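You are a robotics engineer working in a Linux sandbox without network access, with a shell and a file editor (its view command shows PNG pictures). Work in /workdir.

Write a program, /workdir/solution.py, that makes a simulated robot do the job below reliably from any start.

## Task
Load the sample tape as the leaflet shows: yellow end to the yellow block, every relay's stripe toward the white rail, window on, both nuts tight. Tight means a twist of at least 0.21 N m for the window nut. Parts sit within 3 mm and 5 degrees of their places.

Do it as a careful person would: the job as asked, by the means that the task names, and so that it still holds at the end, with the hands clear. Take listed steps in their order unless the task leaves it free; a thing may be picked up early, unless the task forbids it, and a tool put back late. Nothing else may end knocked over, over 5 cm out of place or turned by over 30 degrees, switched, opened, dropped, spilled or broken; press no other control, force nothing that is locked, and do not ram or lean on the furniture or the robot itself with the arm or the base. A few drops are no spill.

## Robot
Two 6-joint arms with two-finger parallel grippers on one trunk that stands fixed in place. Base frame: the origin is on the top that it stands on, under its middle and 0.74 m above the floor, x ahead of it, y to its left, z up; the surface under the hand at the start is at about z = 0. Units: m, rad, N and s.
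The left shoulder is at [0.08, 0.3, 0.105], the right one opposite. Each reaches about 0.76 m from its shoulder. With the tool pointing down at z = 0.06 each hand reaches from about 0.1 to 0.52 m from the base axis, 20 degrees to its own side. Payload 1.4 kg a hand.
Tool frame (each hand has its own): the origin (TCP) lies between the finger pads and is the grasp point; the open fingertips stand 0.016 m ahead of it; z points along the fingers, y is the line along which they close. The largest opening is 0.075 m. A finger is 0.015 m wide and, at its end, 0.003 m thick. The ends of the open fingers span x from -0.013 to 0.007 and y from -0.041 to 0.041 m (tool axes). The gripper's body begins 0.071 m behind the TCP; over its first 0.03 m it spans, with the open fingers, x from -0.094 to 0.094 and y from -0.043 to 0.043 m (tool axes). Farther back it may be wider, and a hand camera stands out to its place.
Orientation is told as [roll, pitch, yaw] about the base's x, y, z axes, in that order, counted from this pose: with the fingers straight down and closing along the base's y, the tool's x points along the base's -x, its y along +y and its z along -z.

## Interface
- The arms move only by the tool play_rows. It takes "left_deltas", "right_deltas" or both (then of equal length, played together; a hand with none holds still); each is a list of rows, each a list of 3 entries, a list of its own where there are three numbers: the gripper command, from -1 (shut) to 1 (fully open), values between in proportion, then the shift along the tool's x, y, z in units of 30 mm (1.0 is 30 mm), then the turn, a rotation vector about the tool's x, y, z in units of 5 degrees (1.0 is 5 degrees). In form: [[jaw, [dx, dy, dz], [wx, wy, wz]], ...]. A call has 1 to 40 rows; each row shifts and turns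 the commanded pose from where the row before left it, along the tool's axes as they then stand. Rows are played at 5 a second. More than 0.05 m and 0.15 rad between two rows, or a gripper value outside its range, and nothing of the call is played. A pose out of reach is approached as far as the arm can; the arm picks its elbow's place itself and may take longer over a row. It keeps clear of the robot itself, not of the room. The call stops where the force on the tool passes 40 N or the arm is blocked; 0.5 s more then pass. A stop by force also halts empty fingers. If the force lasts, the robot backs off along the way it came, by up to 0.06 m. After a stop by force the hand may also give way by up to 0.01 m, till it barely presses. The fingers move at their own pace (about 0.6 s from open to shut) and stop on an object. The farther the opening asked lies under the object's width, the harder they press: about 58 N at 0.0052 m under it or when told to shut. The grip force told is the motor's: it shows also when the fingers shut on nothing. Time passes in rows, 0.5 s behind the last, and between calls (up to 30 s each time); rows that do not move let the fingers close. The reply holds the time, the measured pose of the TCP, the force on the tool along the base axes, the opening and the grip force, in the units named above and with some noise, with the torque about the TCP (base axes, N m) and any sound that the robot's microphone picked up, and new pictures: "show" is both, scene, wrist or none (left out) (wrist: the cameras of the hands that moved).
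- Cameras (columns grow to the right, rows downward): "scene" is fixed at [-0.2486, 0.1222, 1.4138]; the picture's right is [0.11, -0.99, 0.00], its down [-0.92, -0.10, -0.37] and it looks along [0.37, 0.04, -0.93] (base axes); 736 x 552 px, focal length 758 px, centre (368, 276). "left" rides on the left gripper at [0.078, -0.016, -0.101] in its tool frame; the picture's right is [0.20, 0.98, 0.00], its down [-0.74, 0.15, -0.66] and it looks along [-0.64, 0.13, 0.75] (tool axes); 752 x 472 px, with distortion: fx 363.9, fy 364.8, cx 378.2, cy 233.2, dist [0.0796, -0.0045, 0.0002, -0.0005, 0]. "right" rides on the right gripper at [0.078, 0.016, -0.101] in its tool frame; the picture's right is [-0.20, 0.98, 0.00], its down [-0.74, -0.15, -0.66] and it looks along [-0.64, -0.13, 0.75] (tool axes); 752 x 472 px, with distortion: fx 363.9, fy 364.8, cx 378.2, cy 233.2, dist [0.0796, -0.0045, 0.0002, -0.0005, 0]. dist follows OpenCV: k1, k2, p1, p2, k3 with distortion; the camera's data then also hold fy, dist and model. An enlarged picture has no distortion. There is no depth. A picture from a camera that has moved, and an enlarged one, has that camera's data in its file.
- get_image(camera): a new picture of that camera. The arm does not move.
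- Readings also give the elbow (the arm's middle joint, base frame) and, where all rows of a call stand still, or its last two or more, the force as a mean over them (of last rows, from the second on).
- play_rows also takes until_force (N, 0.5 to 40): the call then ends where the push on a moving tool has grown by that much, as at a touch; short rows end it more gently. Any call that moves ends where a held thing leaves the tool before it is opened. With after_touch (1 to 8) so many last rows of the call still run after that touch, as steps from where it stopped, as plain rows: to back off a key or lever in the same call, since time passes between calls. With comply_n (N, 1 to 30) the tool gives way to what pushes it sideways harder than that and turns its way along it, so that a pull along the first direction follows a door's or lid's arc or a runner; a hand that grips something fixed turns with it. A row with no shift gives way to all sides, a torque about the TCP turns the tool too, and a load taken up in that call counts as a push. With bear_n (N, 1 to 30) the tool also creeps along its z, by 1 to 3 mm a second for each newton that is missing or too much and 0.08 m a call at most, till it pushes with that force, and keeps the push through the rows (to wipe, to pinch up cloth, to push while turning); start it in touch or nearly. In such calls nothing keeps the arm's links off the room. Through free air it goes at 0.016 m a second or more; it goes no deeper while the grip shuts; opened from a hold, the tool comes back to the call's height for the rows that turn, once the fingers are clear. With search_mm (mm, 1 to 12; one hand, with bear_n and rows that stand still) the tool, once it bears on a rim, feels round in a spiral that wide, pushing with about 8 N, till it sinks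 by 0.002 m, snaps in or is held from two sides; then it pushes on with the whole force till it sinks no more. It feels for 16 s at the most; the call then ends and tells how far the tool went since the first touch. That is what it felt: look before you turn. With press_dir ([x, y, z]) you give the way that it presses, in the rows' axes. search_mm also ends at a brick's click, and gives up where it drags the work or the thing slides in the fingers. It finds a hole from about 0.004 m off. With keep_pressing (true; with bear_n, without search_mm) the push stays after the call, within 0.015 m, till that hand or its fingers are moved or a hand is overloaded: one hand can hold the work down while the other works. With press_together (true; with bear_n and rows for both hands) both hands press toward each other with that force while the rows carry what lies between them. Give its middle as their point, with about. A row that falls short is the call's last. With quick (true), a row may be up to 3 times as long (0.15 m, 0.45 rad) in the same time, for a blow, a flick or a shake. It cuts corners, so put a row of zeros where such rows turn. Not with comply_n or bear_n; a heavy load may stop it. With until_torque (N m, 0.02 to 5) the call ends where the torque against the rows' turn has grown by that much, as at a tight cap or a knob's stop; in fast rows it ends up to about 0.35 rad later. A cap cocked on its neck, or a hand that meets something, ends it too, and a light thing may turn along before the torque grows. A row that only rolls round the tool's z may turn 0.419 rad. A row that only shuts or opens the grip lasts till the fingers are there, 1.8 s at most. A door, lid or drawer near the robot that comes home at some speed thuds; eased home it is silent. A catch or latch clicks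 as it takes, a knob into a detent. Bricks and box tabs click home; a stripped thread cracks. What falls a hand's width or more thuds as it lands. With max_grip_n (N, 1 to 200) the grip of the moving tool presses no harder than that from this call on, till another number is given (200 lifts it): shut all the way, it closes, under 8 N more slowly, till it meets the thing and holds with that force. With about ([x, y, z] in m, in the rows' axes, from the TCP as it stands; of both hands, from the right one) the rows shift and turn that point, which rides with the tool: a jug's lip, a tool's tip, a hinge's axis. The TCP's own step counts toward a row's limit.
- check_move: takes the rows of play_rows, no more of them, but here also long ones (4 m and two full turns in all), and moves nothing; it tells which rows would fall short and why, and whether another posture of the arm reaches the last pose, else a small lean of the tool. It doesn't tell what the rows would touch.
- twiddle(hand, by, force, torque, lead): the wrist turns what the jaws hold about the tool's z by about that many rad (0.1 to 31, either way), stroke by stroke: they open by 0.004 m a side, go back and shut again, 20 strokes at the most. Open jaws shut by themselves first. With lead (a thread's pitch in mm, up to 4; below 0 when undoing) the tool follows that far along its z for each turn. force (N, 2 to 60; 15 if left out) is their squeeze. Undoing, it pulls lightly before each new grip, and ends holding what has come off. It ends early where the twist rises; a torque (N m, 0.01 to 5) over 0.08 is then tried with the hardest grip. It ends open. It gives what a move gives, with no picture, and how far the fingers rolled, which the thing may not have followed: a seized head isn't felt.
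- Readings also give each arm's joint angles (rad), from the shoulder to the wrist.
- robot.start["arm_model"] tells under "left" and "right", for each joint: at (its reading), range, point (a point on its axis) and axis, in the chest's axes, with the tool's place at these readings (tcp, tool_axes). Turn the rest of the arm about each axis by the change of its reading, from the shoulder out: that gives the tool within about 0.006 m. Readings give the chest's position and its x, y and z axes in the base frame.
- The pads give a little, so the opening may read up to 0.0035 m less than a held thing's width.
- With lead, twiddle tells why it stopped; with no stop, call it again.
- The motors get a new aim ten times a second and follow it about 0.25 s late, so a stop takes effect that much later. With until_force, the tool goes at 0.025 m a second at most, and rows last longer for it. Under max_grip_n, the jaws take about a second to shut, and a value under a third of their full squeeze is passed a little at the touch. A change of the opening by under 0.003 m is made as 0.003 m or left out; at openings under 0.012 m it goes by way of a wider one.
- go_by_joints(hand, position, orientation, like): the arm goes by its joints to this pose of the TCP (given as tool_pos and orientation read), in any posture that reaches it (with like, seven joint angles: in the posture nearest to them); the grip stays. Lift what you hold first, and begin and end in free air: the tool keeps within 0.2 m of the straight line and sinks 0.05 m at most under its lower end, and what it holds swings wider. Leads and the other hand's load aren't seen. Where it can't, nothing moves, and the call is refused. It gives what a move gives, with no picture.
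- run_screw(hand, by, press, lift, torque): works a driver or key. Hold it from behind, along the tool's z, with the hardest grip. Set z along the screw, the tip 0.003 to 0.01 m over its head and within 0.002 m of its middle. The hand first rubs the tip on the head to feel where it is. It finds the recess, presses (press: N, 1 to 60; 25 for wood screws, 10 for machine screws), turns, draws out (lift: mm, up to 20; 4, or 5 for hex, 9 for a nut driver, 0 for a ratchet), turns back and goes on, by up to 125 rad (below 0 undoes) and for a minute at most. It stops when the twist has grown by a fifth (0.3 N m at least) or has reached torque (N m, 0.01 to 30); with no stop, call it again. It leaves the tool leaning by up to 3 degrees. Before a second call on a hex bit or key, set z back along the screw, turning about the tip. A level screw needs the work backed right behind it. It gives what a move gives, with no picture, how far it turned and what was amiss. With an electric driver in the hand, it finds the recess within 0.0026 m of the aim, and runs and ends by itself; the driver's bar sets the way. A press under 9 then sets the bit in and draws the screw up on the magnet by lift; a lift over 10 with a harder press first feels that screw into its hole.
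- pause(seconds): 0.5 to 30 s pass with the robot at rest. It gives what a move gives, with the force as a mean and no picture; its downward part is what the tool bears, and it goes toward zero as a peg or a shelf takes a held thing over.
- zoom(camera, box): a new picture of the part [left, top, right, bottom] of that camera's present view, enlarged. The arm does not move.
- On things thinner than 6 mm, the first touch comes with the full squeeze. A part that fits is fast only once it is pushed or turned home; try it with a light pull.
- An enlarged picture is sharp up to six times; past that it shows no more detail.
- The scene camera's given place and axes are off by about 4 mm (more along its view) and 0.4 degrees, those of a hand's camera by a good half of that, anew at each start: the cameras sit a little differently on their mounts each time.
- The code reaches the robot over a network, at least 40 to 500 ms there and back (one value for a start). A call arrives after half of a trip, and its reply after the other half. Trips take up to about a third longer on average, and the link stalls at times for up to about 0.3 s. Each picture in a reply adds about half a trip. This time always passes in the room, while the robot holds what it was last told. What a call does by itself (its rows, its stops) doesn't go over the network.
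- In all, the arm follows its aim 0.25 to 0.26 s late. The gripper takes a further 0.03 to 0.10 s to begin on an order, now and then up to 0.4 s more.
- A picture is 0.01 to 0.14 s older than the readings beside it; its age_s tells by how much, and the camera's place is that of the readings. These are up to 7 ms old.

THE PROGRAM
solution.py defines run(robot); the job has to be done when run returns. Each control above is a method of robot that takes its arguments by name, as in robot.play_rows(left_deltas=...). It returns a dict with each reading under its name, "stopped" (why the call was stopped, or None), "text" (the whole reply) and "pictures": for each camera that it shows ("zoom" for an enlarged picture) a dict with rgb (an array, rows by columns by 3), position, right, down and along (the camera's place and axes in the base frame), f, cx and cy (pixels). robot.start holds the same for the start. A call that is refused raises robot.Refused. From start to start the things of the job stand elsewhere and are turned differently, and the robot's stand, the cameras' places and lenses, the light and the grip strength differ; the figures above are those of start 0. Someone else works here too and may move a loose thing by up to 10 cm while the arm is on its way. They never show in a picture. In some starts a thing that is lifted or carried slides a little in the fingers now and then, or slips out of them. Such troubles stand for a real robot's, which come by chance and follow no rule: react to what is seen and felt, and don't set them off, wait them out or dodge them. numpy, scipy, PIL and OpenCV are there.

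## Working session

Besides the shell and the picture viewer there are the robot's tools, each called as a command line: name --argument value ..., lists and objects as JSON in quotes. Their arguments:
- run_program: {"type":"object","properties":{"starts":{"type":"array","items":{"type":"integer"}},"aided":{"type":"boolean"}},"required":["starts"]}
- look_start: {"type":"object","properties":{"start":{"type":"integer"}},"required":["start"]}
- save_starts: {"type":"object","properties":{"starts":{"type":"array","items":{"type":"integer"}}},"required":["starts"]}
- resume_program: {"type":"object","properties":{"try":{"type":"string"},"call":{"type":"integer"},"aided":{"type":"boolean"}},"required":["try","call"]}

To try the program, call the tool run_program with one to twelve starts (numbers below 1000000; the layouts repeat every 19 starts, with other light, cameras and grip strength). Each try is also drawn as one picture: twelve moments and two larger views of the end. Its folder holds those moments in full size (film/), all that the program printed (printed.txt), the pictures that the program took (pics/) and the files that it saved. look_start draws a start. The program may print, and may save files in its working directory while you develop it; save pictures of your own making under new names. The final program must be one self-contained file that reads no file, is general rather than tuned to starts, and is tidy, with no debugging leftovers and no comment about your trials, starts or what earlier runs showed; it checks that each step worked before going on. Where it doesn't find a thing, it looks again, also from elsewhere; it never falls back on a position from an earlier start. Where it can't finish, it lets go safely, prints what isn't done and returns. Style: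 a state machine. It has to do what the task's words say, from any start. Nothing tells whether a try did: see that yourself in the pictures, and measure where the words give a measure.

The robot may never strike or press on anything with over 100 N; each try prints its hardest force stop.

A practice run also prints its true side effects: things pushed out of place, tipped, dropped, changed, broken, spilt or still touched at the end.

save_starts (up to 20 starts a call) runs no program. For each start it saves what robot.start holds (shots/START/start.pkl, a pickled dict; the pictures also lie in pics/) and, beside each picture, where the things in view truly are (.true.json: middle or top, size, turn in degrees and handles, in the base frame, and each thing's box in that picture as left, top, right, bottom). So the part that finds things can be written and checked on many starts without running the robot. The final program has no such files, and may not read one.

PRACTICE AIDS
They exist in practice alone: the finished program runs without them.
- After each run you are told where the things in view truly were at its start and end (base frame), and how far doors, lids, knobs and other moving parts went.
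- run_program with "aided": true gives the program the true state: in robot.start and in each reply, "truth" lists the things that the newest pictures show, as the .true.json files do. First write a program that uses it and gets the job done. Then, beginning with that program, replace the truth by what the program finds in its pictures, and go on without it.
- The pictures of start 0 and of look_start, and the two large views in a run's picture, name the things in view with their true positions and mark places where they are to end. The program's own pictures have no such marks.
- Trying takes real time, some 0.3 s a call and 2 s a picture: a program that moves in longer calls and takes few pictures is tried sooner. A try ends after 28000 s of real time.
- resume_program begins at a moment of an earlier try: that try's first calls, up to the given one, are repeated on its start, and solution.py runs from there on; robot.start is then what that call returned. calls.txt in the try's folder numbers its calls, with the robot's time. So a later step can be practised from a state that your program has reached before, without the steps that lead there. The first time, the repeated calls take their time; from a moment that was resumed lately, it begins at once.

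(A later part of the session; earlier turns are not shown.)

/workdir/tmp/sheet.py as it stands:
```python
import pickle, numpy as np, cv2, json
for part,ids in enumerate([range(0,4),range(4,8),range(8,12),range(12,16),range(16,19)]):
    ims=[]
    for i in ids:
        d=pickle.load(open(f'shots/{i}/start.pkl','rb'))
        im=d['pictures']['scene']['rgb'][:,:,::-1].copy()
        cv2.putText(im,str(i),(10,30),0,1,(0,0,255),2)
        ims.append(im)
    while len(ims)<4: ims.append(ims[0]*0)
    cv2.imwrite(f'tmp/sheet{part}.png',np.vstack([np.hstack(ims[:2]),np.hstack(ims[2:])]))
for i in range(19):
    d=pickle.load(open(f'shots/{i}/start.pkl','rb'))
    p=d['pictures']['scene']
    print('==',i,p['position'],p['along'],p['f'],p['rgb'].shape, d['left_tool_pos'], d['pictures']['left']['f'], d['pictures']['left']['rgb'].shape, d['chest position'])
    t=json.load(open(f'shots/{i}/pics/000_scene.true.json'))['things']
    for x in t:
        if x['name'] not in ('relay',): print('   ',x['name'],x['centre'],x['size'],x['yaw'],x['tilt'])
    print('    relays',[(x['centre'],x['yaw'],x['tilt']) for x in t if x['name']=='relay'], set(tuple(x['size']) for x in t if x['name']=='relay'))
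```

```bash
cd /workdir; sed -i "s/x\['centre'\],x\['size'\],x\['yaw'\],x\['tilt'\])$/x.get('centre'),x.get('size'),x.get('yaw'),x.get('tilt'))/" tmp/sheet.py; python3 tmp/sheet.py | grep -v t-shirt
```

```text
== 0 [-0.2486  0.1222  1.4138] [ 0.3714  0.04   -0.9276] 758.3 (552, 736, 3) [0.3962, 0.2958, 0.1138] 363.9 (472, 752, 3) [0.0001, -0.0001, 0.1051]
    tape jig [0.289, 0.244, 0.029] [0.276, 0.09, 0.059] -88.0 0
    carrier strip [0.194, 0.507, 0.017] [0.212, 0.044, 0.021] -171.0 4
    jig window [0.261, 0.612, 0.021] [0.272, 0.052, 0.025] 7.0 0
    window nut [0.464, 0.193, 0.009] [0.029, 0.029, 0.018] 117.0 0
    window nut [0.291, -0.296, 0.009] [0.029, 0.029, 0.018] -154.0 0
    leaflet [0.607, 0.222, 0.133] [0.42, 0.193, 0.265] -91.0 0
    relay kit board [0.354, -0.075, 0.004] [0.28, 0.26, 0.008] -88.0 0
    window kit board [0.351, 0.543, 0.004] [0.28, 0.26, 0.008] -88.0 0
    relays [([0.452, 0.246, 0.009], 6.0, 0), ([0.462, 0.1, 0.009], 103.0, 0), ([0.409, -0.258, 0.009], -9.0, 0), ([0.297, -0.176, 0.017], -4.0, 0), ([0.224, 0.07, 0.014], -2.0, 32), ([0.363, -0.042, 0.017], -94.0, 0), ([0.365, -0.108, 0.017], -166.0, 0), ([0.471, -0.015, 0.017], 173.0, 0)] {(0.016, 0.024, 0.018)}
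== 1 [-0.4088 -0.7321  1.023 ] [ 0.5059  0.5227 -0.6862] 758.3 (552, 736, 3) [0.3981, 0.2956, 0.1129] 363.9 (472, 752, 3) [-0.0, 0.0001, 0.105]
    tape jig [0.269, 0.095, 0.029] [0.276, 0.09, 0.059] -90.0 0
    carrier strip [0.236, 0.422, 0.019] [0.212, 0.044, 0.021] -118.0 0
    jig window [0.422, 0.352, 0.021] [0.272, 0.052, 0.025] -90.0 0
    window nut [0.226, -0.286, 0.017] [0.029, 0.029, 0.018] -9.0 0
    relay kit board [0.345, -0.23, 0.004] [0.28, 0.26, 0.008] -90.0 0
    window kit board [0.351, 0.39, 0.004] [0.28, 0.26, 0.008] -90.0 0
    leaflet [0.615, 0.081, 0.133] [0.42, 0.193, 0.265] -90.0 0
    relays [([0.365, -0.04, 0.009], 109.0, 0), ([0.379, -0.403, 0.009], -162.0, 0), ([0.285, -0.329, 0.017], -6.0, 0), ([0.396, 0.006, 0.009], 51.0, 0), ([0.355, -0.197, 0.017], -96.0, 0), ([0.355, -0.263, 0.017], -168.0, 0), ([0.275, -0.418, 0.009], -177.0, 0)] {(0.016, 0.024, 0.018)}
== 2 [0.0399 0.102  1.1278] [ 0.1994 -0.0012 -0.9799] 595.5 (552, 736, 3) [0.398, 0.2953, 0.113] 363.9 (472, 752, 3) [0.0001, -0.0, 0.1048]
    tape jig [0.29, 0.13, 0.029] [0.276, 0.09, 0.059] -90.0 0
    carrier strip [0.173, 0.416, 0.011] [0.212, 0.044, 0.021] -81.0 0
    jig window [0.389, 0.445, 0.021] [0.272, 0.052, 0.025] -87.0 0
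    window nut [0.14, -0.135, 0.009] [0.029, 0.029, 0.018] -60.0 0
    window nut [0.297, -0.156, 0.017] [0.029, 0.029, 0.018] -46.0 0
    relay kit board [0.345, -0.18, 0.004] [0.28, 0.26, 0.008] -90.0 0
    window kit board [0.324, 0.465, 0.004] [0.28, 0.26, 0.008] -77.0 0
    leaflet [0.596, 0.118, 0.133] [0.42, 0.193, 0.265] -90.0 0
    relays [([0.205, 0.115, 0.009], 68.0, 0), ([0.553, -0.238, 0.009], -26.0, 0), ([0.192, -0.248, 0.008], 40.0, 90), ([0.285, -0.279, 0.017], -6.0, 0), ([0.21, -0.018, 0.008], 85.0, 90), ([0.355, -0.147, 0.017], -96.0, 0), ([0.355, -0.213, 0.017], -168.0, 0), ([0.407, -0.305, 0.017], -134.0, 0)] {(0.016, 0.024, 0.018)}
== 3 [-0.3265 -0.4009  0.8064] [ 0.584   0.4071 -0.7023] 758.3 (552, 736, 3) [0.3961, 0.2952, 0.1124] 363.9 (472, 752, 3) [0.0001, -0.0, 0.105]
    tape jig [0.262, 0.131, 0.029] [0.276, 0.09, 0.059] -108.0 0
    carrier strip [0.434, 0.533, 0.019] [0.212, 0.044, 0.021] -97.0 0
    jig window [0.187, 0.464, 0.018] [0.272, 0.052, 0.025] 85.0 7
    window nut [0.462, 0.084, 0.009] [0.029, 0.029, 0.018] -47.0 0
    window nut [0.248, -0.323, 0.012] [0.029, 0.029, 0.018] 100.0 31
    relay kit board [0.331, -0.175, 0.004] [0.28, 0.26, 0.008] -92.0 0
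    window kit board [0.341, 0.474, 0.004] [0.28, 0.26, 0.008] -88.0 0
    leaflet [0.605, 0.097, 0.133] [0.42, 0.193, 0.265] -90.0 0
    relays [([0.384, 0.251, 0.009], -75.0, 0), ([0.189, -0.231, 0.013], 88.0, 26), ([0.474, -0.166, 0.013], -122.0, 25), ([0.385, -0.082, 0.017], 120.0, 0), ([0.342, -0.143, 0.017], -98.0, 0), ([0.34, -0.209, 0.017], -170.0, 0), ([0.209, -0.124, 0.017], -90.0, 0)] {(0.016, 0.024, 0.018)}
== 4 [-0.0815  0.2771  1.0883] [ 0.3394 -0.0706 -0.938 ] 634.0 (552, 736, 3) [0.3967, 0.2959, 0.1121] 363.9 (472, 752, 3) [0.0002, 0.0, 0.105]
    tape jig [0.29, 0.23, 0.029] [0.276, 0.09, 0.059] -90.0 0
    carrier strip [0.172, 0.461, 0.019] [0.212, 0.044, 0.021] 164.0 0
    jig window [0.399, 0.575, 0.021] [0.272, 0.052, 0.025] -105.0 0
    window nut [0.406, -0.087, 0.017] [0.029, 0.029, 0.018] -147.0 0
    window nut [0.59, -0.088, 0.009] [0.029, 0.029, 0.018] 102.0 0
    leaflet [0.601, 0.22, 0.133] [0.42, 0.193, 0.265] -94.0 0
    relay kit board [0.345, -0.08, 0.004] [0.28, 0.26, 0.008] -90.0 0
    window kit board [0.308, 0.559, 0.004] [0.28, 0.26, 0.008] -96.0 0
    relays [([0.077, 0.05, 0.009], -128.0, 0), ([0.229, -0.106, 0.017], -108.0, 0), ([0.246, -0.043, 0.017], -180.0, 0), ([0.285, -0.179, 0.017], -6.0, 0), ([0.404, 0.331, 0.009], -21.0, 0), ([0.355, -0.047, 0.017], -96.0, 0), ([0.355, -0.113, 0.017], -168.0, 0), ([0.386, -0.208, 0.017], 59.0, 0)] {(0.016, 0.024, 0.018)}
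== 5 [-0.3224  0.2944  1.4255] [ 0.4367 -0.0856 -0.8955] 758.3 (552, 736, 3) [0.397, 0.2954, 0.1134] 363.9 (472, 752, 3) [-0.0, -0.0, 0.105]
    tape jig [0.28, 0.239, 0.029] [0.276, 0.09, 0.059] -91.0 0
    carrier strip [0.281, 0.516, 0.019] [0.212, 0.044, 0.021] -107.0 0
    jig window [0.424, 0.59, 0.021] [0.272, 0.052, 0.025] -105.0 0
    window nut [0.407, -0.236, 0.013] [0.029, 0.029, 0.018] 159.0 47
    window nut [0.335, -0.171, 0.017] [0.029, 0.029, 0.018] -43.0 0
    leaflet [0.604, 0.244, 0.133] [0.42, 0.193, 0.265] -90.0 0
    relay kit board [0.325, -0.083, 0.004] [0.28, 0.26, 0.008] -93.0 0
    window kit board [0.346, 0.542, 0.004] [0.28, 0.26, 0.008] -91.0 0
    relays [([0.25, 0.059, 0.017], -93.0, 0), ([0.175, -0.208, 0.013], 73.0, 25), ([0.493, -0.209, 0.009], -26.0, 0), ([0.259, -0.178, 0.017], -9.0, 0), ([0.379, 0.18, 0.009], -95.0, 0), ([0.337, -0.05, 0.017], -99.0, 0), ([0.333, -0.116, 0.017], -171.0, 0), ([0.467, -0.034, 0.014], -54.0, 25)] {(0.016, 0.024, 0.018)}
== 6 [0.004  0.0437 1.1578] [ 0.2296 -0.0222 -0.973 ] 584.2 (552, 736, 3) [0.3968, 0.2951, 0.1121] 363.9 (472, 752, 3) [0.0, -0.0001, 0.1048]
    tape jig [0.296, 0.093, 0.029] [0.276, 0.09, 0.059] -89.0 0
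    carrier strip [0.33, 0.499, 0.019] [0.212, 0.044, 0.021] -53.0 0
    jig window [0.2, 0.41, 0.019] [0.272, 0.052, 0.025] -88.0 14
    window nut [0.441, -0.344, 0.017] [0.029, 0.029, 0.018] 40.0 0
    window nut [0.176, -0.207, 0.009] [0.029, 0.029, 0.018] -101.0 0
    relay kit board [0.333, -0.23, 0.004] [0.28, 0.26, 0.008] -91.0 0
    window kit board [0.335, 0.414, 0.004] [0.28, 0.26, 0.008] -86.0 0
    leaflet [0.615, 0.078, 0.133] [0.42, 0.193, 0.265] -90.0 0
    relays [([0.381, 0.154, 0.009], -24.0, 0), ([0.453, -0.247, 0.017], -3.0, 0), ([0.501, -0.272, 0.009], -60.0, 0), ([0.271, -0.328, 0.017], -7.0, 0), ([0.222, 0.112, 0.009], 9.0, 0), ([0.344, -0.197, 0.017], -97.0, 0), ([0.342, -0.263, 0.017], -169.0, 0)] {(0.016, 0.024, 0.018)}
== 7 [-0.1269  0.1518  1.4825] [ 0.3012  0.0362 -0.9529] 758.3 (552, 736, 3) [0.3977, 0.2951, 0.1073] 363.9 (472, 752, 3) [0.0, 0.0, 0.105]
    tape jig [0.271, 0.239, 0.029] [0.276, 0.09, 0.059] -85.0 0
    carrier strip [0.423, 0.483, 0.019] [0.212, 0.044, 0.021] 83.0 0
    jig window [0.34, 0.631, 0.021] [0.272, 0.052, 0.025] 90.0 0
    window nut [0.193, -0.174, 0.013] [0.029, 0.029, 0.018] 118.0 47
    window nut [0.257, -0.023, 0.017] [0.029, 0.029, 0.018] -29.0 0
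    leaflet [0.59, 0.257, 0.133] [0.42, 0.193, 0.265] -93.0 0
    relay kit board [0.333, -0.076, 0.004] [0.28, 0.26, 0.008] -91.0 0
    window kit board [0.323, 0.559, 0.004] [0.28, 0.26, 0.008] -90.0 0
    relays [([0.193, 0.016, 0.013], 134.0, 22), ([0.46, -0.05, 0.017], 101.0, 0), ([0.217, -0.089, 0.017], 119.0, 0), ([0.271, -0.174, 0.017], -7.0, 0), ([0.413, 0.027, 0.017], 53.0, 0), ([0.343, -0.043, 0.017], -97.0, 0), ([0.342, -0.109, 0.017], -169.0, 0), ([0.376, -0.249, 0.009], -137.0, 0)] {(0.016, 0.024, 0.018)}
== 8 [0.0424 0.1593 1.1427] [ 0.215  -0.0162 -0.9765] 597.5 (552, 736, 3) [0.3959, 0.2952, 0.1206] 363.9 (472, 752, 3) [-0.0001, -0.0001, 0.1049]
    tape jig [0.259, 0.224, 0.029] [0.276, 0.09, 0.059] -94.0 0
    carrier strip [0.19, 0.57, 0.019] [0.212, 0.044, 0.021] -19.0 0
    jig window [0.394, 0.562, 0.021] [0.272, 0.052, 0.025] -102.0 0
    window nut [0.517, -0.137, 0.009] [0.029, 0.029, 0.018] -30.0 0
    window nut [0.174, -0.043, 0.009] [0.029, 0.029, 0.018] -118.0 0
    leaflet [0.6, 0.23, 0.133] [0.42, 0.193, 0.265] -90.0 0
    relay kit board [0.345, -0.08, 0.004] [0.28, 0.26, 0.008] -90.0 0
    window kit board [0.315, 0.543, 0.004] [0.28, 0.26, 0.008] -90.0 0
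    relays [([0.26, 0.048, 0.017], 131.0, 0), ([0.288, -0.274, 0.009], -113.0, 0), ([0.077, -0.166, 0.009], 58.0, 0), ([0.285, -0.179, 0.017], -6.0, 0), ([0.454, 0.24, 0.009], 43.0, 0), ([0.355, -0.047, 0.017], -96.0, 0), ([0.355, -0.113, 0.017], -168.0, 0), ([0.472, 0.053, 0.017], 67.0, 0)] {(0.016, 0.024, 0.018)}
== 9 [-0.0912  0.0436  1.0939] [ 0.3296  0.0733 -0.9413] 655.7 (552, 736, 3) [0.3987, 0.2949, 0.12] 363.9 (472, 752, 3) [-0.0001, -0.0, 0.1052]
    tape jig [0.219, 0.177, 0.029] [0.276, 0.09, 0.059] -96.0 0
    carrier strip [0.189, 0.5, 0.019] [0.212, 0.044, 0.021] -111.0 0
    jig window [0.343, 0.496, 0.021] [0.272, 0.052, 0.025] -91.0 0
    window nut [0.283, -0.217, 0.017] [0.029, 0.029, 0.018] -101.0 0
    window nut [0.349, -0.299, 0.009] [0.029, 0.029, 0.018] 166.0 0
    leaflet [0.55, 0.18, 0.133] [0.42, 0.193, 0.265] -90.0 0
    relay kit board [0.295, -0.13, 0.004] [0.28, 0.26, 0.008] -90.0 0
    window kit board [0.303, 0.496, 0.004] [0.28, 0.26, 0.008] -91.0 0
    relays [([0.317, 0.184, 0.009], 25.0, 0), ([0.383, -0.255, 0.017], 92.0, 0), ([0.447, -0.049, 0.008], 41.0, 90), ([0.235, -0.229, 0.017], -6.0, 0), ([0.262, 0.005, 0.017], -72.0, 0), ([0.305, -0.097, 0.017], -96.0, 0), ([0.305, -0.163, 0.017], -168.0, 0), ([0.48, -0.105, 0.009], -66.0, 0)] {(0.016, 0.024, 0.018)}
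== 10 [-0.2751 -1.0176  0.3303] [ 0.5522  0.7878 -0.2729] 758.3 (552, 736, 3) [0.3968, 0.2955, 0.1184] 363.9 (472, 752, 3) [-0.0002, 0.0001, 0.105]
    tape jig [0.262, -0.129, 0.029] [0.276, 0.09, 0.059] -91.0 0
    carrier strip [0.155, 0.073, 0.017] [0.212, 0.044, 0.021] 171.0 4
    jig window [0.388, 0.26, 0.021] [0.272, 0.052, 0.025] -91.0 0
    window nut [0.072, -0.588, 0.009] [0.029, 0.029, 0.018] 87.0 0
    window nut [0.142, -0.426, 0.01] [0.029, 0.029, 0.018] -147.0 6
    window kit board [0.304, 0.178, 0.004] [0.28, 0.26, 0.008] -90.0 0
    relay kit board [0.282, -0.43, 0.004] [0.28, 0.26, 0.008] -88.0 0
    relays [([0.397, -0.266, 0.009], -97.0, 0), ([0.327, -0.548, 0.017], -135.0, 0), ([0.432, -0.336, 0.008], -109.0, 90), ([0.225, -0.531, 0.017], -4.0, 0), ([0.402, -0.133, 0.009], -89.0, 0), ([0.291, -0.397, 0.017], -94.0, 0), ([0.293, -0.463, 0.017], -166.0, 0), ([0.168, -0.62, 0.009], -78.0, 0)] {(0.016, 0.024, 0.018)}
== 11 [-0.0353  0.2994  1.1458] [ 0.2807 -0.1101 -0.9535] 614.2 (552, 736, 3) [0.3965, 0.2953, 0.1049] 363.9 (472, 752, 3) [0.0001, 0.0001, 0.105]
    tape jig [0.298, 0.231, 0.029] [0.276, 0.09, 0.059] -86.0 0
    carrier strip [0.202, 0.545, 0.017] [0.212, 0.044, 0.021] 166.0 4
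    jig window [0.39, 0.587, 0.021] [0.272, 0.052, 0.025] 89.0 0
    window nut [0.533, -0.05, 0.009] [0.029, 0.029, 0.018] 96.0 0
    window nut [0.534, -0.104, 0.009] [0.029, 0.029, 0.018] 24.0 0
    leaflet [0.598, 0.235, 0.133] [0.42, 0.193, 0.265] -90.0 0
    relay kit board [0.328, -0.075, 0.004] [0.28, 0.26, 0.008] -92.0 0
    window kit board [0.347, 0.555, 0.004] [0.28, 0.26, 0.008] -92.0 0
    relays [([0.196, 0.347, 0.009], -27.0, 0), ([0.176, -0.145, 0.008], -8.0, 90), ([0.27, -0.032, 0.017], 19.0, 0), ([0.265, -0.172, 0.017], -8.0, 0), ([0.151, 0.135, 0.009], -94.0, 0), ([0.34, -0.042, 0.017], -98.0, 0), ([0.337, -0.108, 0.017], -170.0, 0), ([0.385, -0.254, 0.009], -32.0, 0)] {(0.016, 0.024, 0.018)}
== 12 [-0.2909  0.7847  0.3455] [ 0.677  -0.6716 -0.301 ] 758.3 (552, 736, 3) [0.3959, 0.2955, 0.1131] 363.9 (472, 752, 3) [-0.0002, -0.0001, 0.105]
    tape jig [0.319, 0.144, 0.029] [0.276, 0.09, 0.059] -91.0 0
    carrier strip [0.239, 0.466, 0.019] [0.212, 0.044, 0.021] -13.0 0
    jig window [0.434, 0.331, 0.021] [0.272, 0.052, 0.025] -85.0 0
    window nut [0.532, -0.169, 0.009] [0.029, 0.029, 0.018] -69.0 0
    window nut [0.178, -0.149, 0.009] [0.029, 0.029, 0.018] -4.0 0
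    relay kit board [0.345, -0.18, 0.004] [0.28, 0.26, 0.008] -90.0 0
    window kit board [0.346, 0.448, 0.004] [0.28, 0.26, 0.008] -90.0 0
    leaflet [0.598, 0.165, 0.133] [0.42, 0.193, 0.265] -87.0 0
    relays [([0.199, 0.018, 0.009], 146.0, 0), ([0.238, -0.133, 0.017], -53.0, 0), ([0.412, -0.315, 0.017], -164.0, 0), ([0.285, -0.279, 0.017], -6.0, 0), ([0.421, 0.016, 0.009], 169.0, 0), ([0.355, -0.147, 0.017], -96.0, 0), ([0.355, -0.213, 0.017], -168.0, 0), ([0.623, -0.185, 0.009], 149.0, 0)] {(0.016, 0.024, 0.018)}
== 13 [-0.2883 -0.4643  0.7603] [ 0.5619  0.5566 -0.6119] 708.7 (552, 736, 3) [0.3974, 0.2951, 0.1132] 363.9 (472, 752, 3) [-0.0, 0.0001, 0.105]
    tape jig [0.253, 0.227, 0.029] [0.276, 0.09, 0.059] -79.0 0
    carrier strip [0.206, 0.492, 0.019] [0.212, 0.044, 0.021] 174.0 0
    jig window [0.282, 0.564, 0.021] [0.272, 0.052, 0.025] -12.0 0
    window nut [0.382, -0.188, 0.017] [0.029, 0.029, 0.018] -54.0 0
    window nut [0.256, -0.07, 0.017] [0.029, 0.029, 0.018] 115.0 0
    leaflet [0.604, 0.261, 0.133] [0.42, 0.193, 0.265] -91.0 0
    relay kit board [0.345, -0.08, 0.004] [0.28, 0.26, 0.008] -90.0 0
    window kit board [0.339, 0.552, 0.004] [0.28, 0.26, 0.008] -98.0 0
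    relays [([0.385, 0.114, 0.009], -62.0, 0), ([0.465, 0.04, 0.017], -22.0, 0), ([0.285, -0.179, 0.017], -6.0, 0), ([0.099, 0.072, 0.009], 83.0, 0), ([0.355, -0.047, 0.017], -96.0, 0), ([0.355, -0.113, 0.017], -168.0, 0), ([0.528, -0.065, 0.009], -26.0, 0)] {(0.016, 0.024, 0.018)}
== 14 [-0.5031 -0.8217  0.8511] [ 0.591   0.594  -0.5458] 758.3 (552, 736, 3) [0.3939, 0.2953, 0.1155] 363.9 (472, 752, 3) [0.0001, 0.0, 0.1049]
    tape jig [0.292, 0.14, 0.029] [0.276, 0.09, 0.059] -86.0 0
    carrier strip [0.281, 0.497, 0.019] [0.212, 0.044, 0.021] 98.0 0
    jig window [0.385, 0.44, 0.021] [0.272, 0.052, 0.025] -90.0 0
    window nut [0.549, -0.269, 0.009] [0.029, 0.029, 0.018] 11.0 0
    window nut [0.472, -0.159, 0.017] [0.029, 0.029, 0.018] -5.0 0
    relay kit board [0.345, -0.18, 0.004] [0.28, 0.26, 0.008] -90.0 0
    window kit board [0.345, 0.44, 0.004] [0.28, 0.26, 0.008] -90.0 0
    leaflet [0.609, 0.169, 0.133] [0.42, 0.193, 0.265] -92.0 0
    issue board [0.35, -0.29, -0.206] [0.32, 0.38, 0.008] -90.0 0
    relays [([0.271, -0.046, 0.017], 169.0, 0), ([0.405, -0.34, 0.009], -71.0, 0), ([0.412, -0.173, 0.017], -96.0, 0), ([0.285, -0.279, 0.017], -6.0, 0), ([0.174, 0.052, 0.009], 68.0, 0), ([0.355, -0.213, 0.017], -168.0, 0), ([0.312, -0.422, 0.009], -105.0, 0)] {(0.016, 0.024, 0.018)}
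== 15 [-0.3839 -0.6764  1.2144] [ 0.4132  0.4117 -0.8122] 758.3 (552, 736, 3) [0.3957, 0.2952, 0.1125] 363.9 (472, 752, 3) [-0.0001, -0.0, 0.1048]
    tape jig [0.273, 0.023, 0.029] [0.276, 0.09, 0.059] -88.0 0
    carrier strip [0.239, 0.399, 0.019] [0.212, 0.044, 0.021] 146.0 0
    jig window [0.415, 0.424, 0.021] [0.272, 0.052, 0.025] 100.0 0
    window nut [0.325, -0.444, 0.009] [0.029, 0.029, 0.018] -175.0 0
    window nut [0.223, -0.314, 0.017] [0.029, 0.029, 0.018] 17.0 0
    relay kit board [0.345, -0.28, 0.004] [0.28, 0.26, 0.008] -90.0 0
    window kit board [0.347, 0.362, 0.004] [0.28, 0.26, 0.008] -88.0 0
    relays [([0.378, -0.122, 0.008], 81.0, 90), ([0.416, -0.332, 0.017], 112.0, 0), ([0.492, -0.336, 0.009], -53.0, 0), ([0.285, -0.379, 0.017], -6.0, 0), ([0.38, 0.134, 0.009], 87.0, 0), ([0.355, -0.247, 0.017], -96.0, 0), ([0.355, -0.313, 0.017], -168.0, 0), ([0.146, -0.438, 0.009], -85.0, 0)] {(0.016, 0.024, 0.018)}
== 16 [0.0412 0.1593 1.1223] [ 0.1702 -0.1398 -0.9754] 700.8 (552, 736, 3) [0.3952, 0.2954, 0.1133] 363.9 (472, 752, 3) [-0.0002, 0.0001, 0.1051]
    tape jig [0.276, 0.081, 0.029] [0.276, 0.09, 0.059] -91.0 0
    carrier strip [0.26, 0.42, 0.019] [0.212, 0.044, 0.021] -97.0 0
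    jig window [0.386, 0.284, 0.021] [0.272, 0.052, 0.025] -93.0 0
    window nut [0.523, -0.201, 0.009] [0.029, 0.029, 0.018] 5.0 0
    window nut [0.165, -0.184, 0.009] [0.029, 0.029, 0.018] 117.0 0
    relay kit board [0.345, -0.23, 0.004] [0.28, 0.26, 0.008] -90.0 0
    window kit board [0.343, 0.402, 0.004] [0.28, 0.26, 0.008] -92.0 0
    leaflet [0.601, 0.081, 0.133] [0.42, 0.193, 0.265] -91.0 0
    relays [([0.244, -0.071, 0.008], -68.0, 90), ([0.243, -0.232, 0.017], -38.0, 0), ([0.285, -0.329, 0.017], -6.0, 0), ([0.432, -0.11, 0.017], -136.0, 0), ([0.355, -0.197, 0.017], -96.0, 0), ([0.355, -0.263, 0.017], -168.0, 0), ([0.346, -0.357, 0.017], -5.0, 0)] {(0.016, 0.024, 0.018)}
== 17 [-0.1755  0.5086  1.4454] [ 0.2606 -0.2498 -0.9326] 758.3 (552, 736, 3) [0.3955, 0.2951, 0.1181] 363.9 (472, 752, 3) [0.0, 0.0001, 0.105]
    tape jig [0.253, 0.171, 0.029] [0.276, 0.09, 0.059] -97.0 0
    carrier strip [0.189, 0.491, 0.019] [0.212, 0.044, 0.021] 123.0 0
    jig window [0.357, 0.593, 0.021] [0.272, 0.052, 0.025] -62.0 0
    window nut [0.552, -0.112, 0.009] [0.029, 0.029, 0.018] 145.0 0
    window nut [0.229, -0.282, 0.013] [0.029, 0.029, 0.018] -45.0 48
    relay kit board [0.353, -0.135, 0.004] [0.28, 0.26, 0.008] -91.0 0
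    leaflet [0.611, 0.195, 0.133] [0.42, 0.193, 0.265] -89.0 0
    window kit board [0.312, 0.516, 0.004] [0.28, 0.26, 0.008] -86.0 0
    relays [([0.409, -0.034, 0.017], -160.0, 0), ([0.248, -0.185, 0.017], -123.0, 0), ([0.19, -0.165, 0.009], 103.0, 0), ([0.292, -0.234, 0.017], -7.0, 0), ([0.432, 0.105, 0.009], -121.0, 0), ([0.363, -0.102, 0.017], -97.0, 0), ([0.363, -0.168, 0.017], -169.0, 0), ([0.075, -0.075, 0.009], 82.0, 0)] {(0.016, 0.024, 0.018)}
== 18 [-0.1989  0.1831  1.4165] [ 0.3576  0.0014 -0.9339] 758.3 (552, 736, 3) [0.3958, 0.2961, 0.112] 363.9 (472, 752, 3) [0.0001, 0.0001, 0.105]
    tape jig [0.314, 0.226, 0.029] [0.276, 0.09, 0.059] -97.0 0
    carrier strip [0.191, 0.486, 0.019] [0.212, 0.044, 0.021] 27.0 0
    jig window [0.291, 0.621, 0.021] [0.272, 0.052, 0.025] 173.0 0
    window nut [0.428, -0.18, 0.017] [0.029, 0.029, 0.018] 75.0 0
    window nut [0.517, -0.101, 0.009] [0.029, 0.029, 0.018] -3.0 0
    leaflet [0.601, 0.21, 0.133] [0.42, 0.193, 0.265] -93.0 0
    relay kit board [0.345, -0.08, 0.004] [0.28, 0.26, 0.008] -90.0 0
    window kit board [0.311, 0.546, 0.004] [0.28, 0.26, 0.008] -97.0 0
    relays [([0.423, 0.174, 0.009], 171.0, 0), ([0.22, -0.057, 0.017], 43.0, 0), ([0.314, -0.239, 0.008], -58.0, 90), ([0.285, -0.179, 0.017], -6.0, 0), ([0.215, 0.168, 0.009], 56.0, 0), ([0.355, -0.047, 0.017], -96.0, 0), ([0.355, -0.113, 0.017], -168.0, 0), ([0.553, -0.147, 0.009], -64.0, 0)] {(0.016, 0.024, 0.018)}
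```

View /workdir/tmp/sheet0.png

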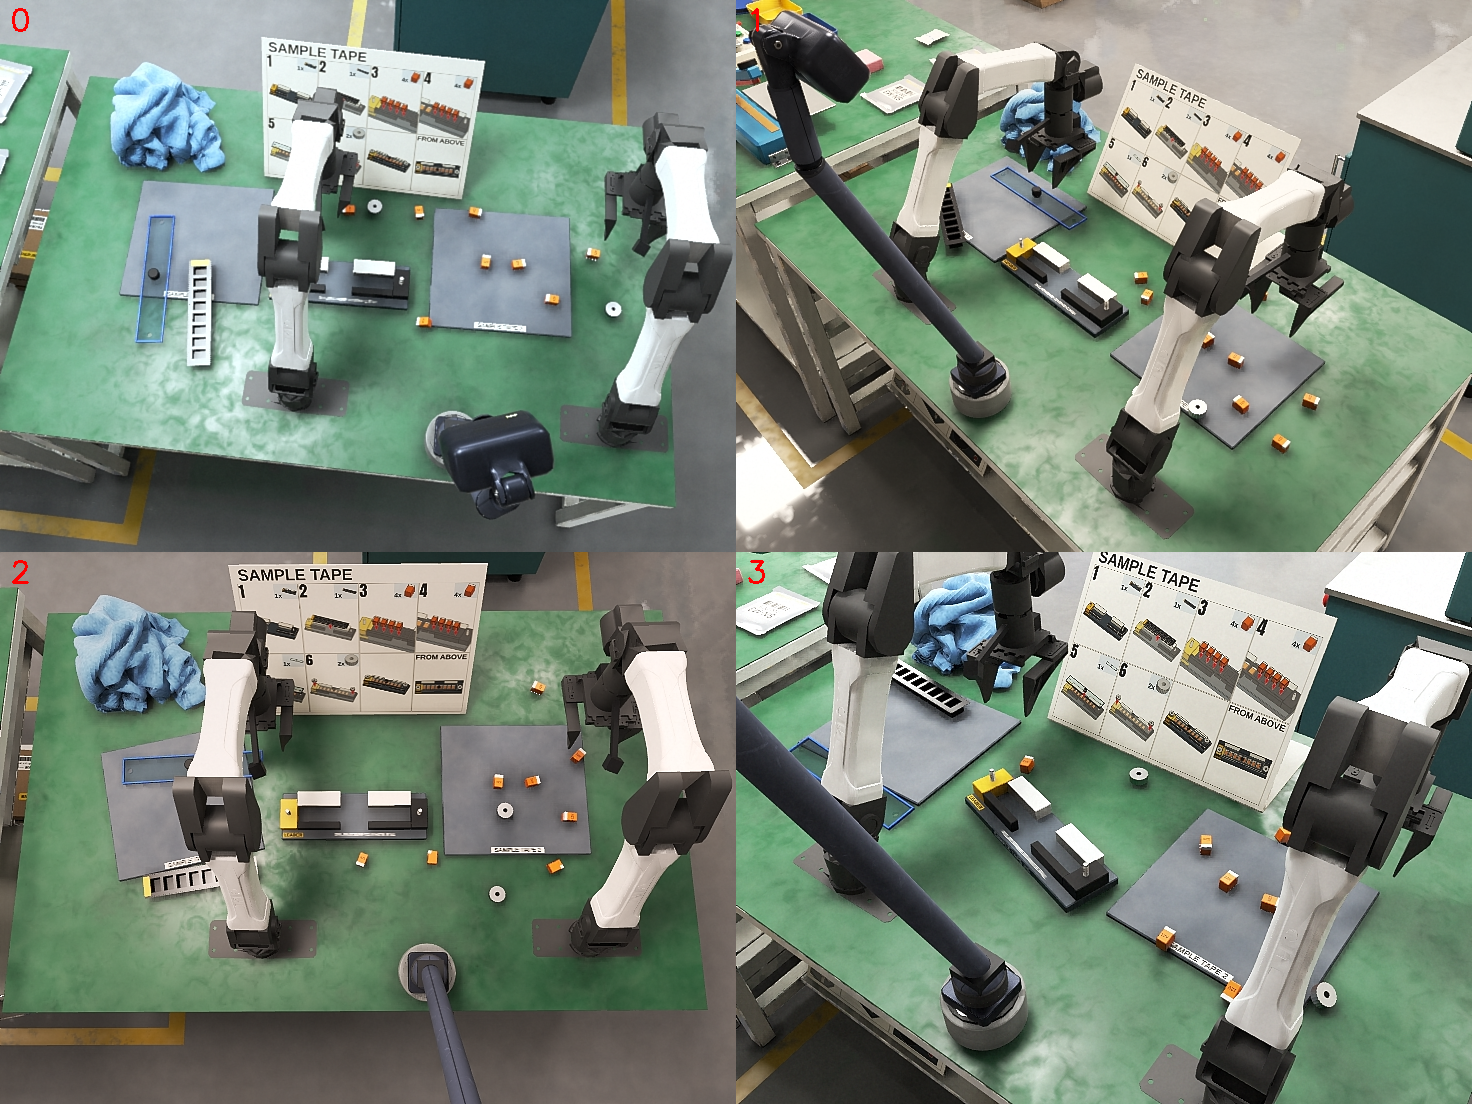

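View /workdir/tmp/sheet1.png

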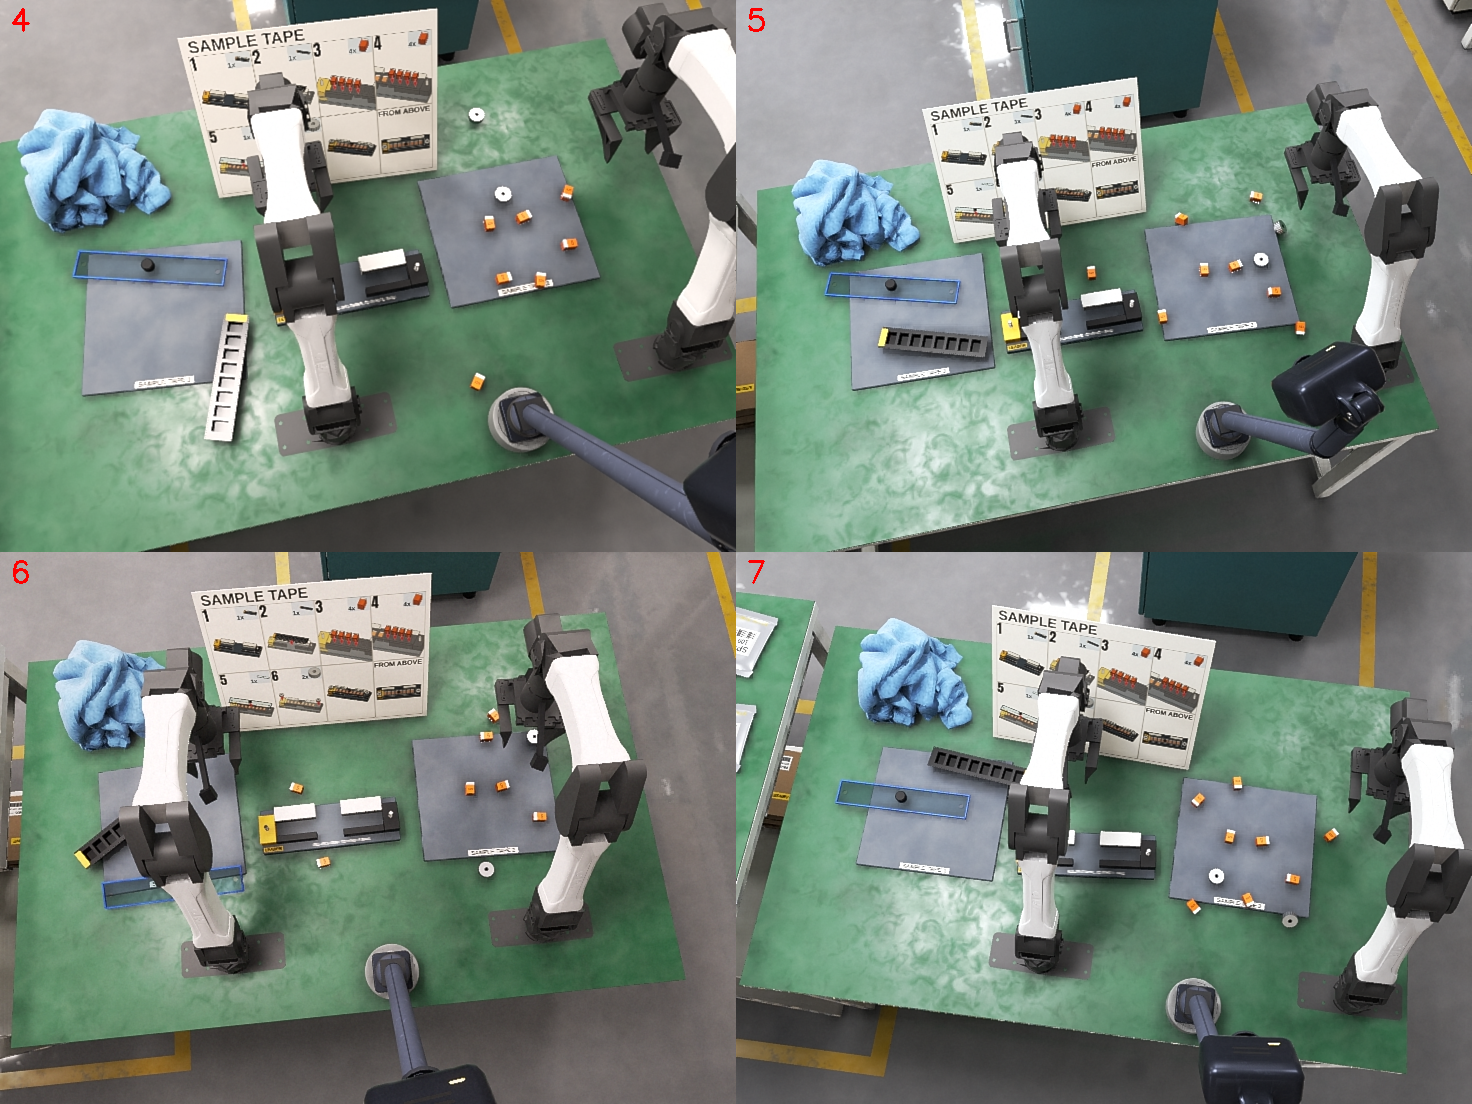

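View /workdir/tmp/sheet2.png

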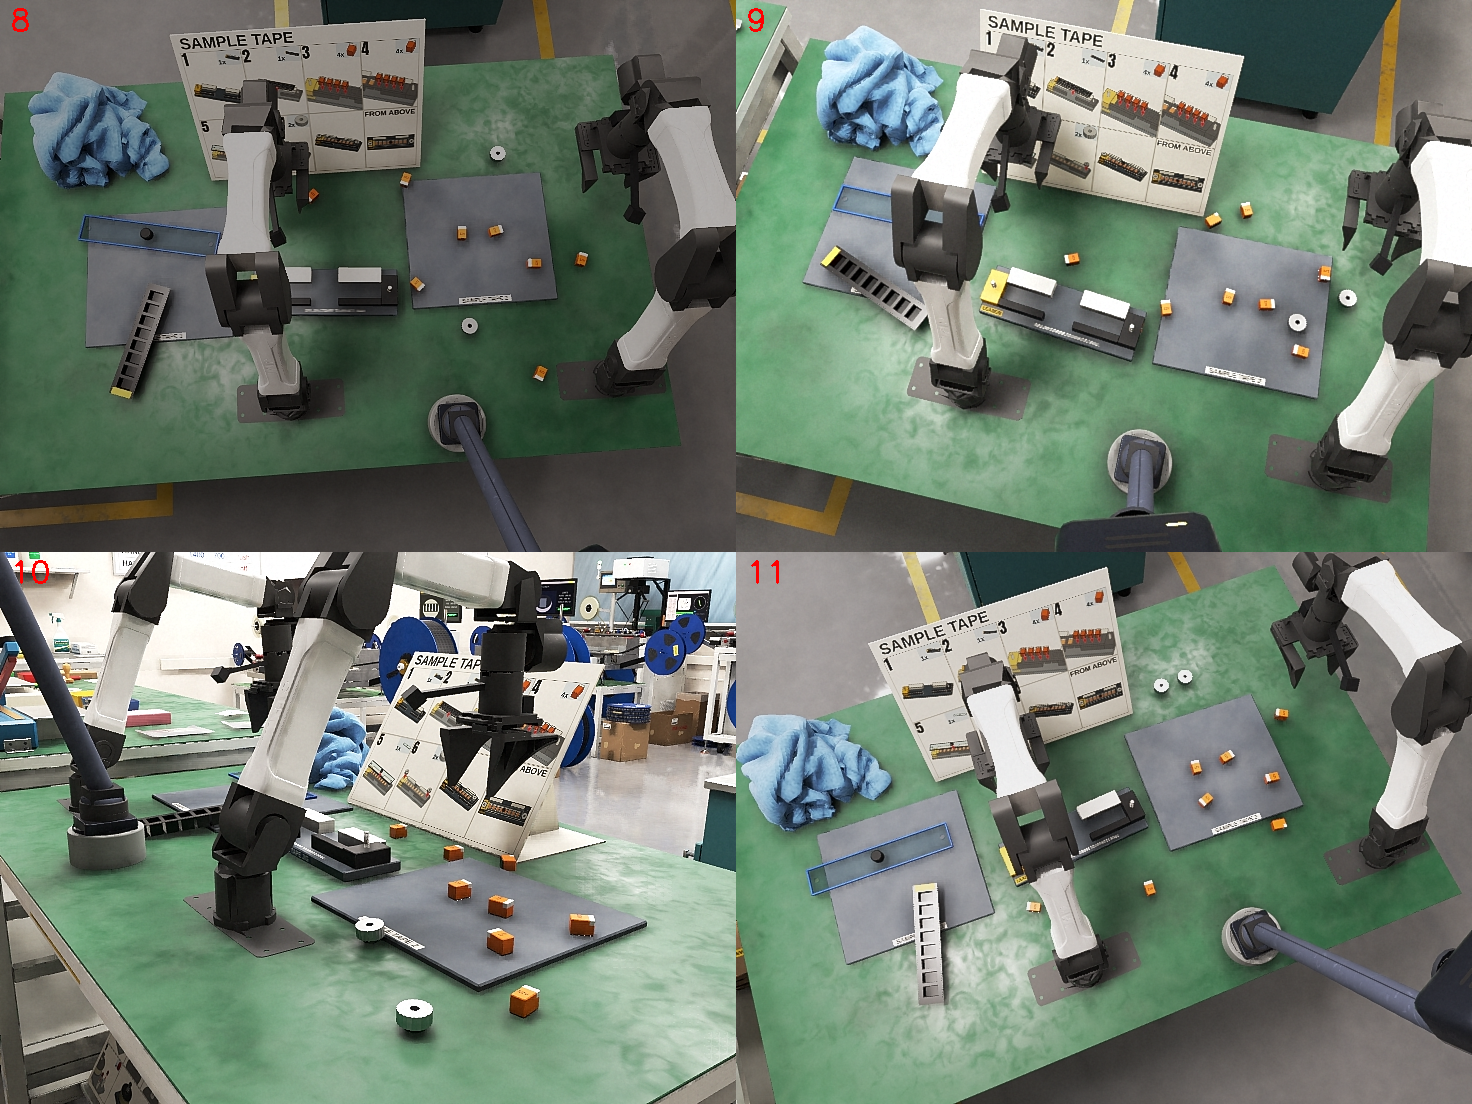

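View /workdir/tmp/sheet3.png

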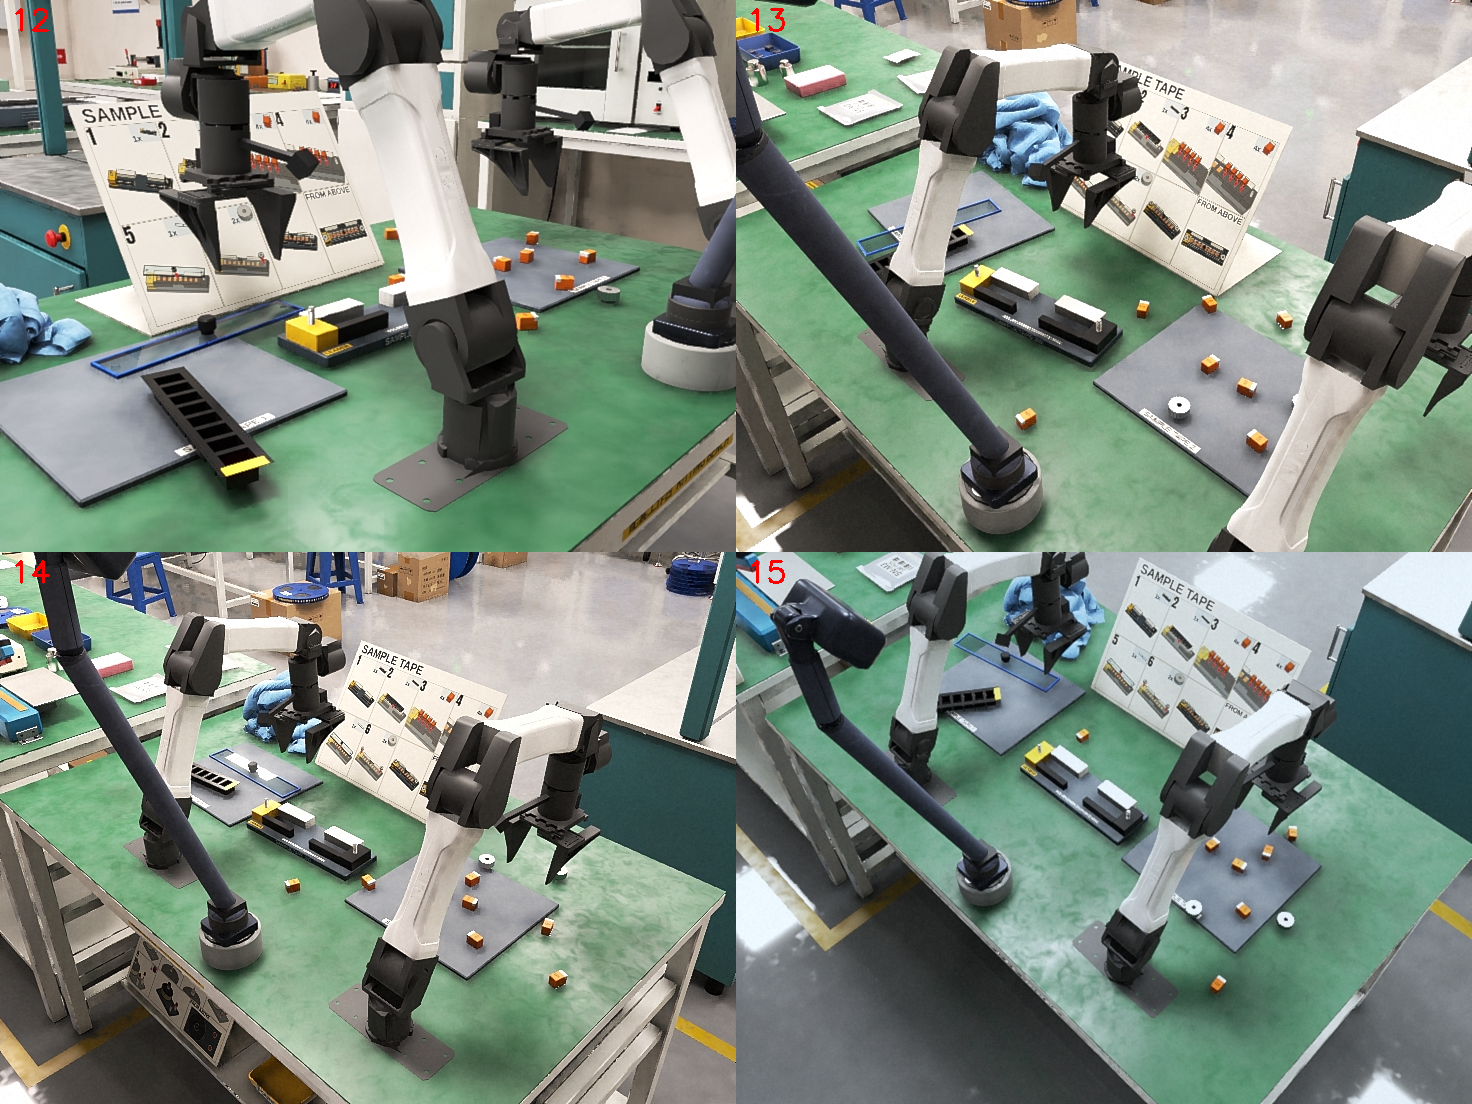

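```bash
cd /workdir; cat > solution.py <<'E'
import numpy as np, cv2
from scipy.spatial.transform import Rotation as Rot
R0=np.diag([-1.,1.,-1.])
def pose(r,h):
    return np.array(r[h+'_tool_pos']), Rot.from_euler('xyz',r[h+'_orientation']).as_matrix()@R0
def run(robot):
    r=robot.start
    print(r.keys())
    # probe: does the command persist between calls?
    for i in range(3):
        r=robot.play_rows(left_deltas=[[1,[0,0,0],[0,0,0]]]*2)
        print(r['time'],r['left_tool_pos'],r['left_orientation'])
    print(r['text'])
    r=robot.play_rows(left_deltas=[[1,[0,1,-0.5],[0,0,0]]]*8,right_deltas=[[1,[0,-.5,-0.5],[0,0,0]]]*8)
    print(r['text'])
    for i in range(3):
        r=robot.play_rows(left_deltas=[[1,[0,0,0],[0,0,0]]]*2)
        print(r['time'],r['left_tool_pos'],r['left_orientation'])
    for i in range(6):
        r=robot.play_rows(left_deltas=[[1,[0,0,1/30],[0,0,0]]])
        print(r['time'],r['left_tool_pos'],r['left_orientation'],r['left_contact_force'])
    r=robot.get_image(camera='scene')
    print(r.keys(), r['text'])
    for b in ([225,5,365,110],[355,5,495,110],[225,80,365,185],[355,80,495,185],[275,215,445,315]):
        r=robot.zoom(camera='scene',box=b)
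        p=r['pictures']['zoom']; print({k:(v if k!='rgb' else v.shape) for k,v in p.items()}, r['time'])
    r=robot.zoom(camera='left',box=[200,100,500,300])
    p=r['pictures']['zoom']; print({k:(v if k!='rgb' else v.shape) for k,v in p.items()}, r['time'])
    print(r['text'])
    print(robot.check_move(left_deltas=[[1,[-15,0,0],[0,0,0]]])['text'])
    print([a for a in dir(robot) if not a.startswith('__')])
E
```

```text
(no output)
```

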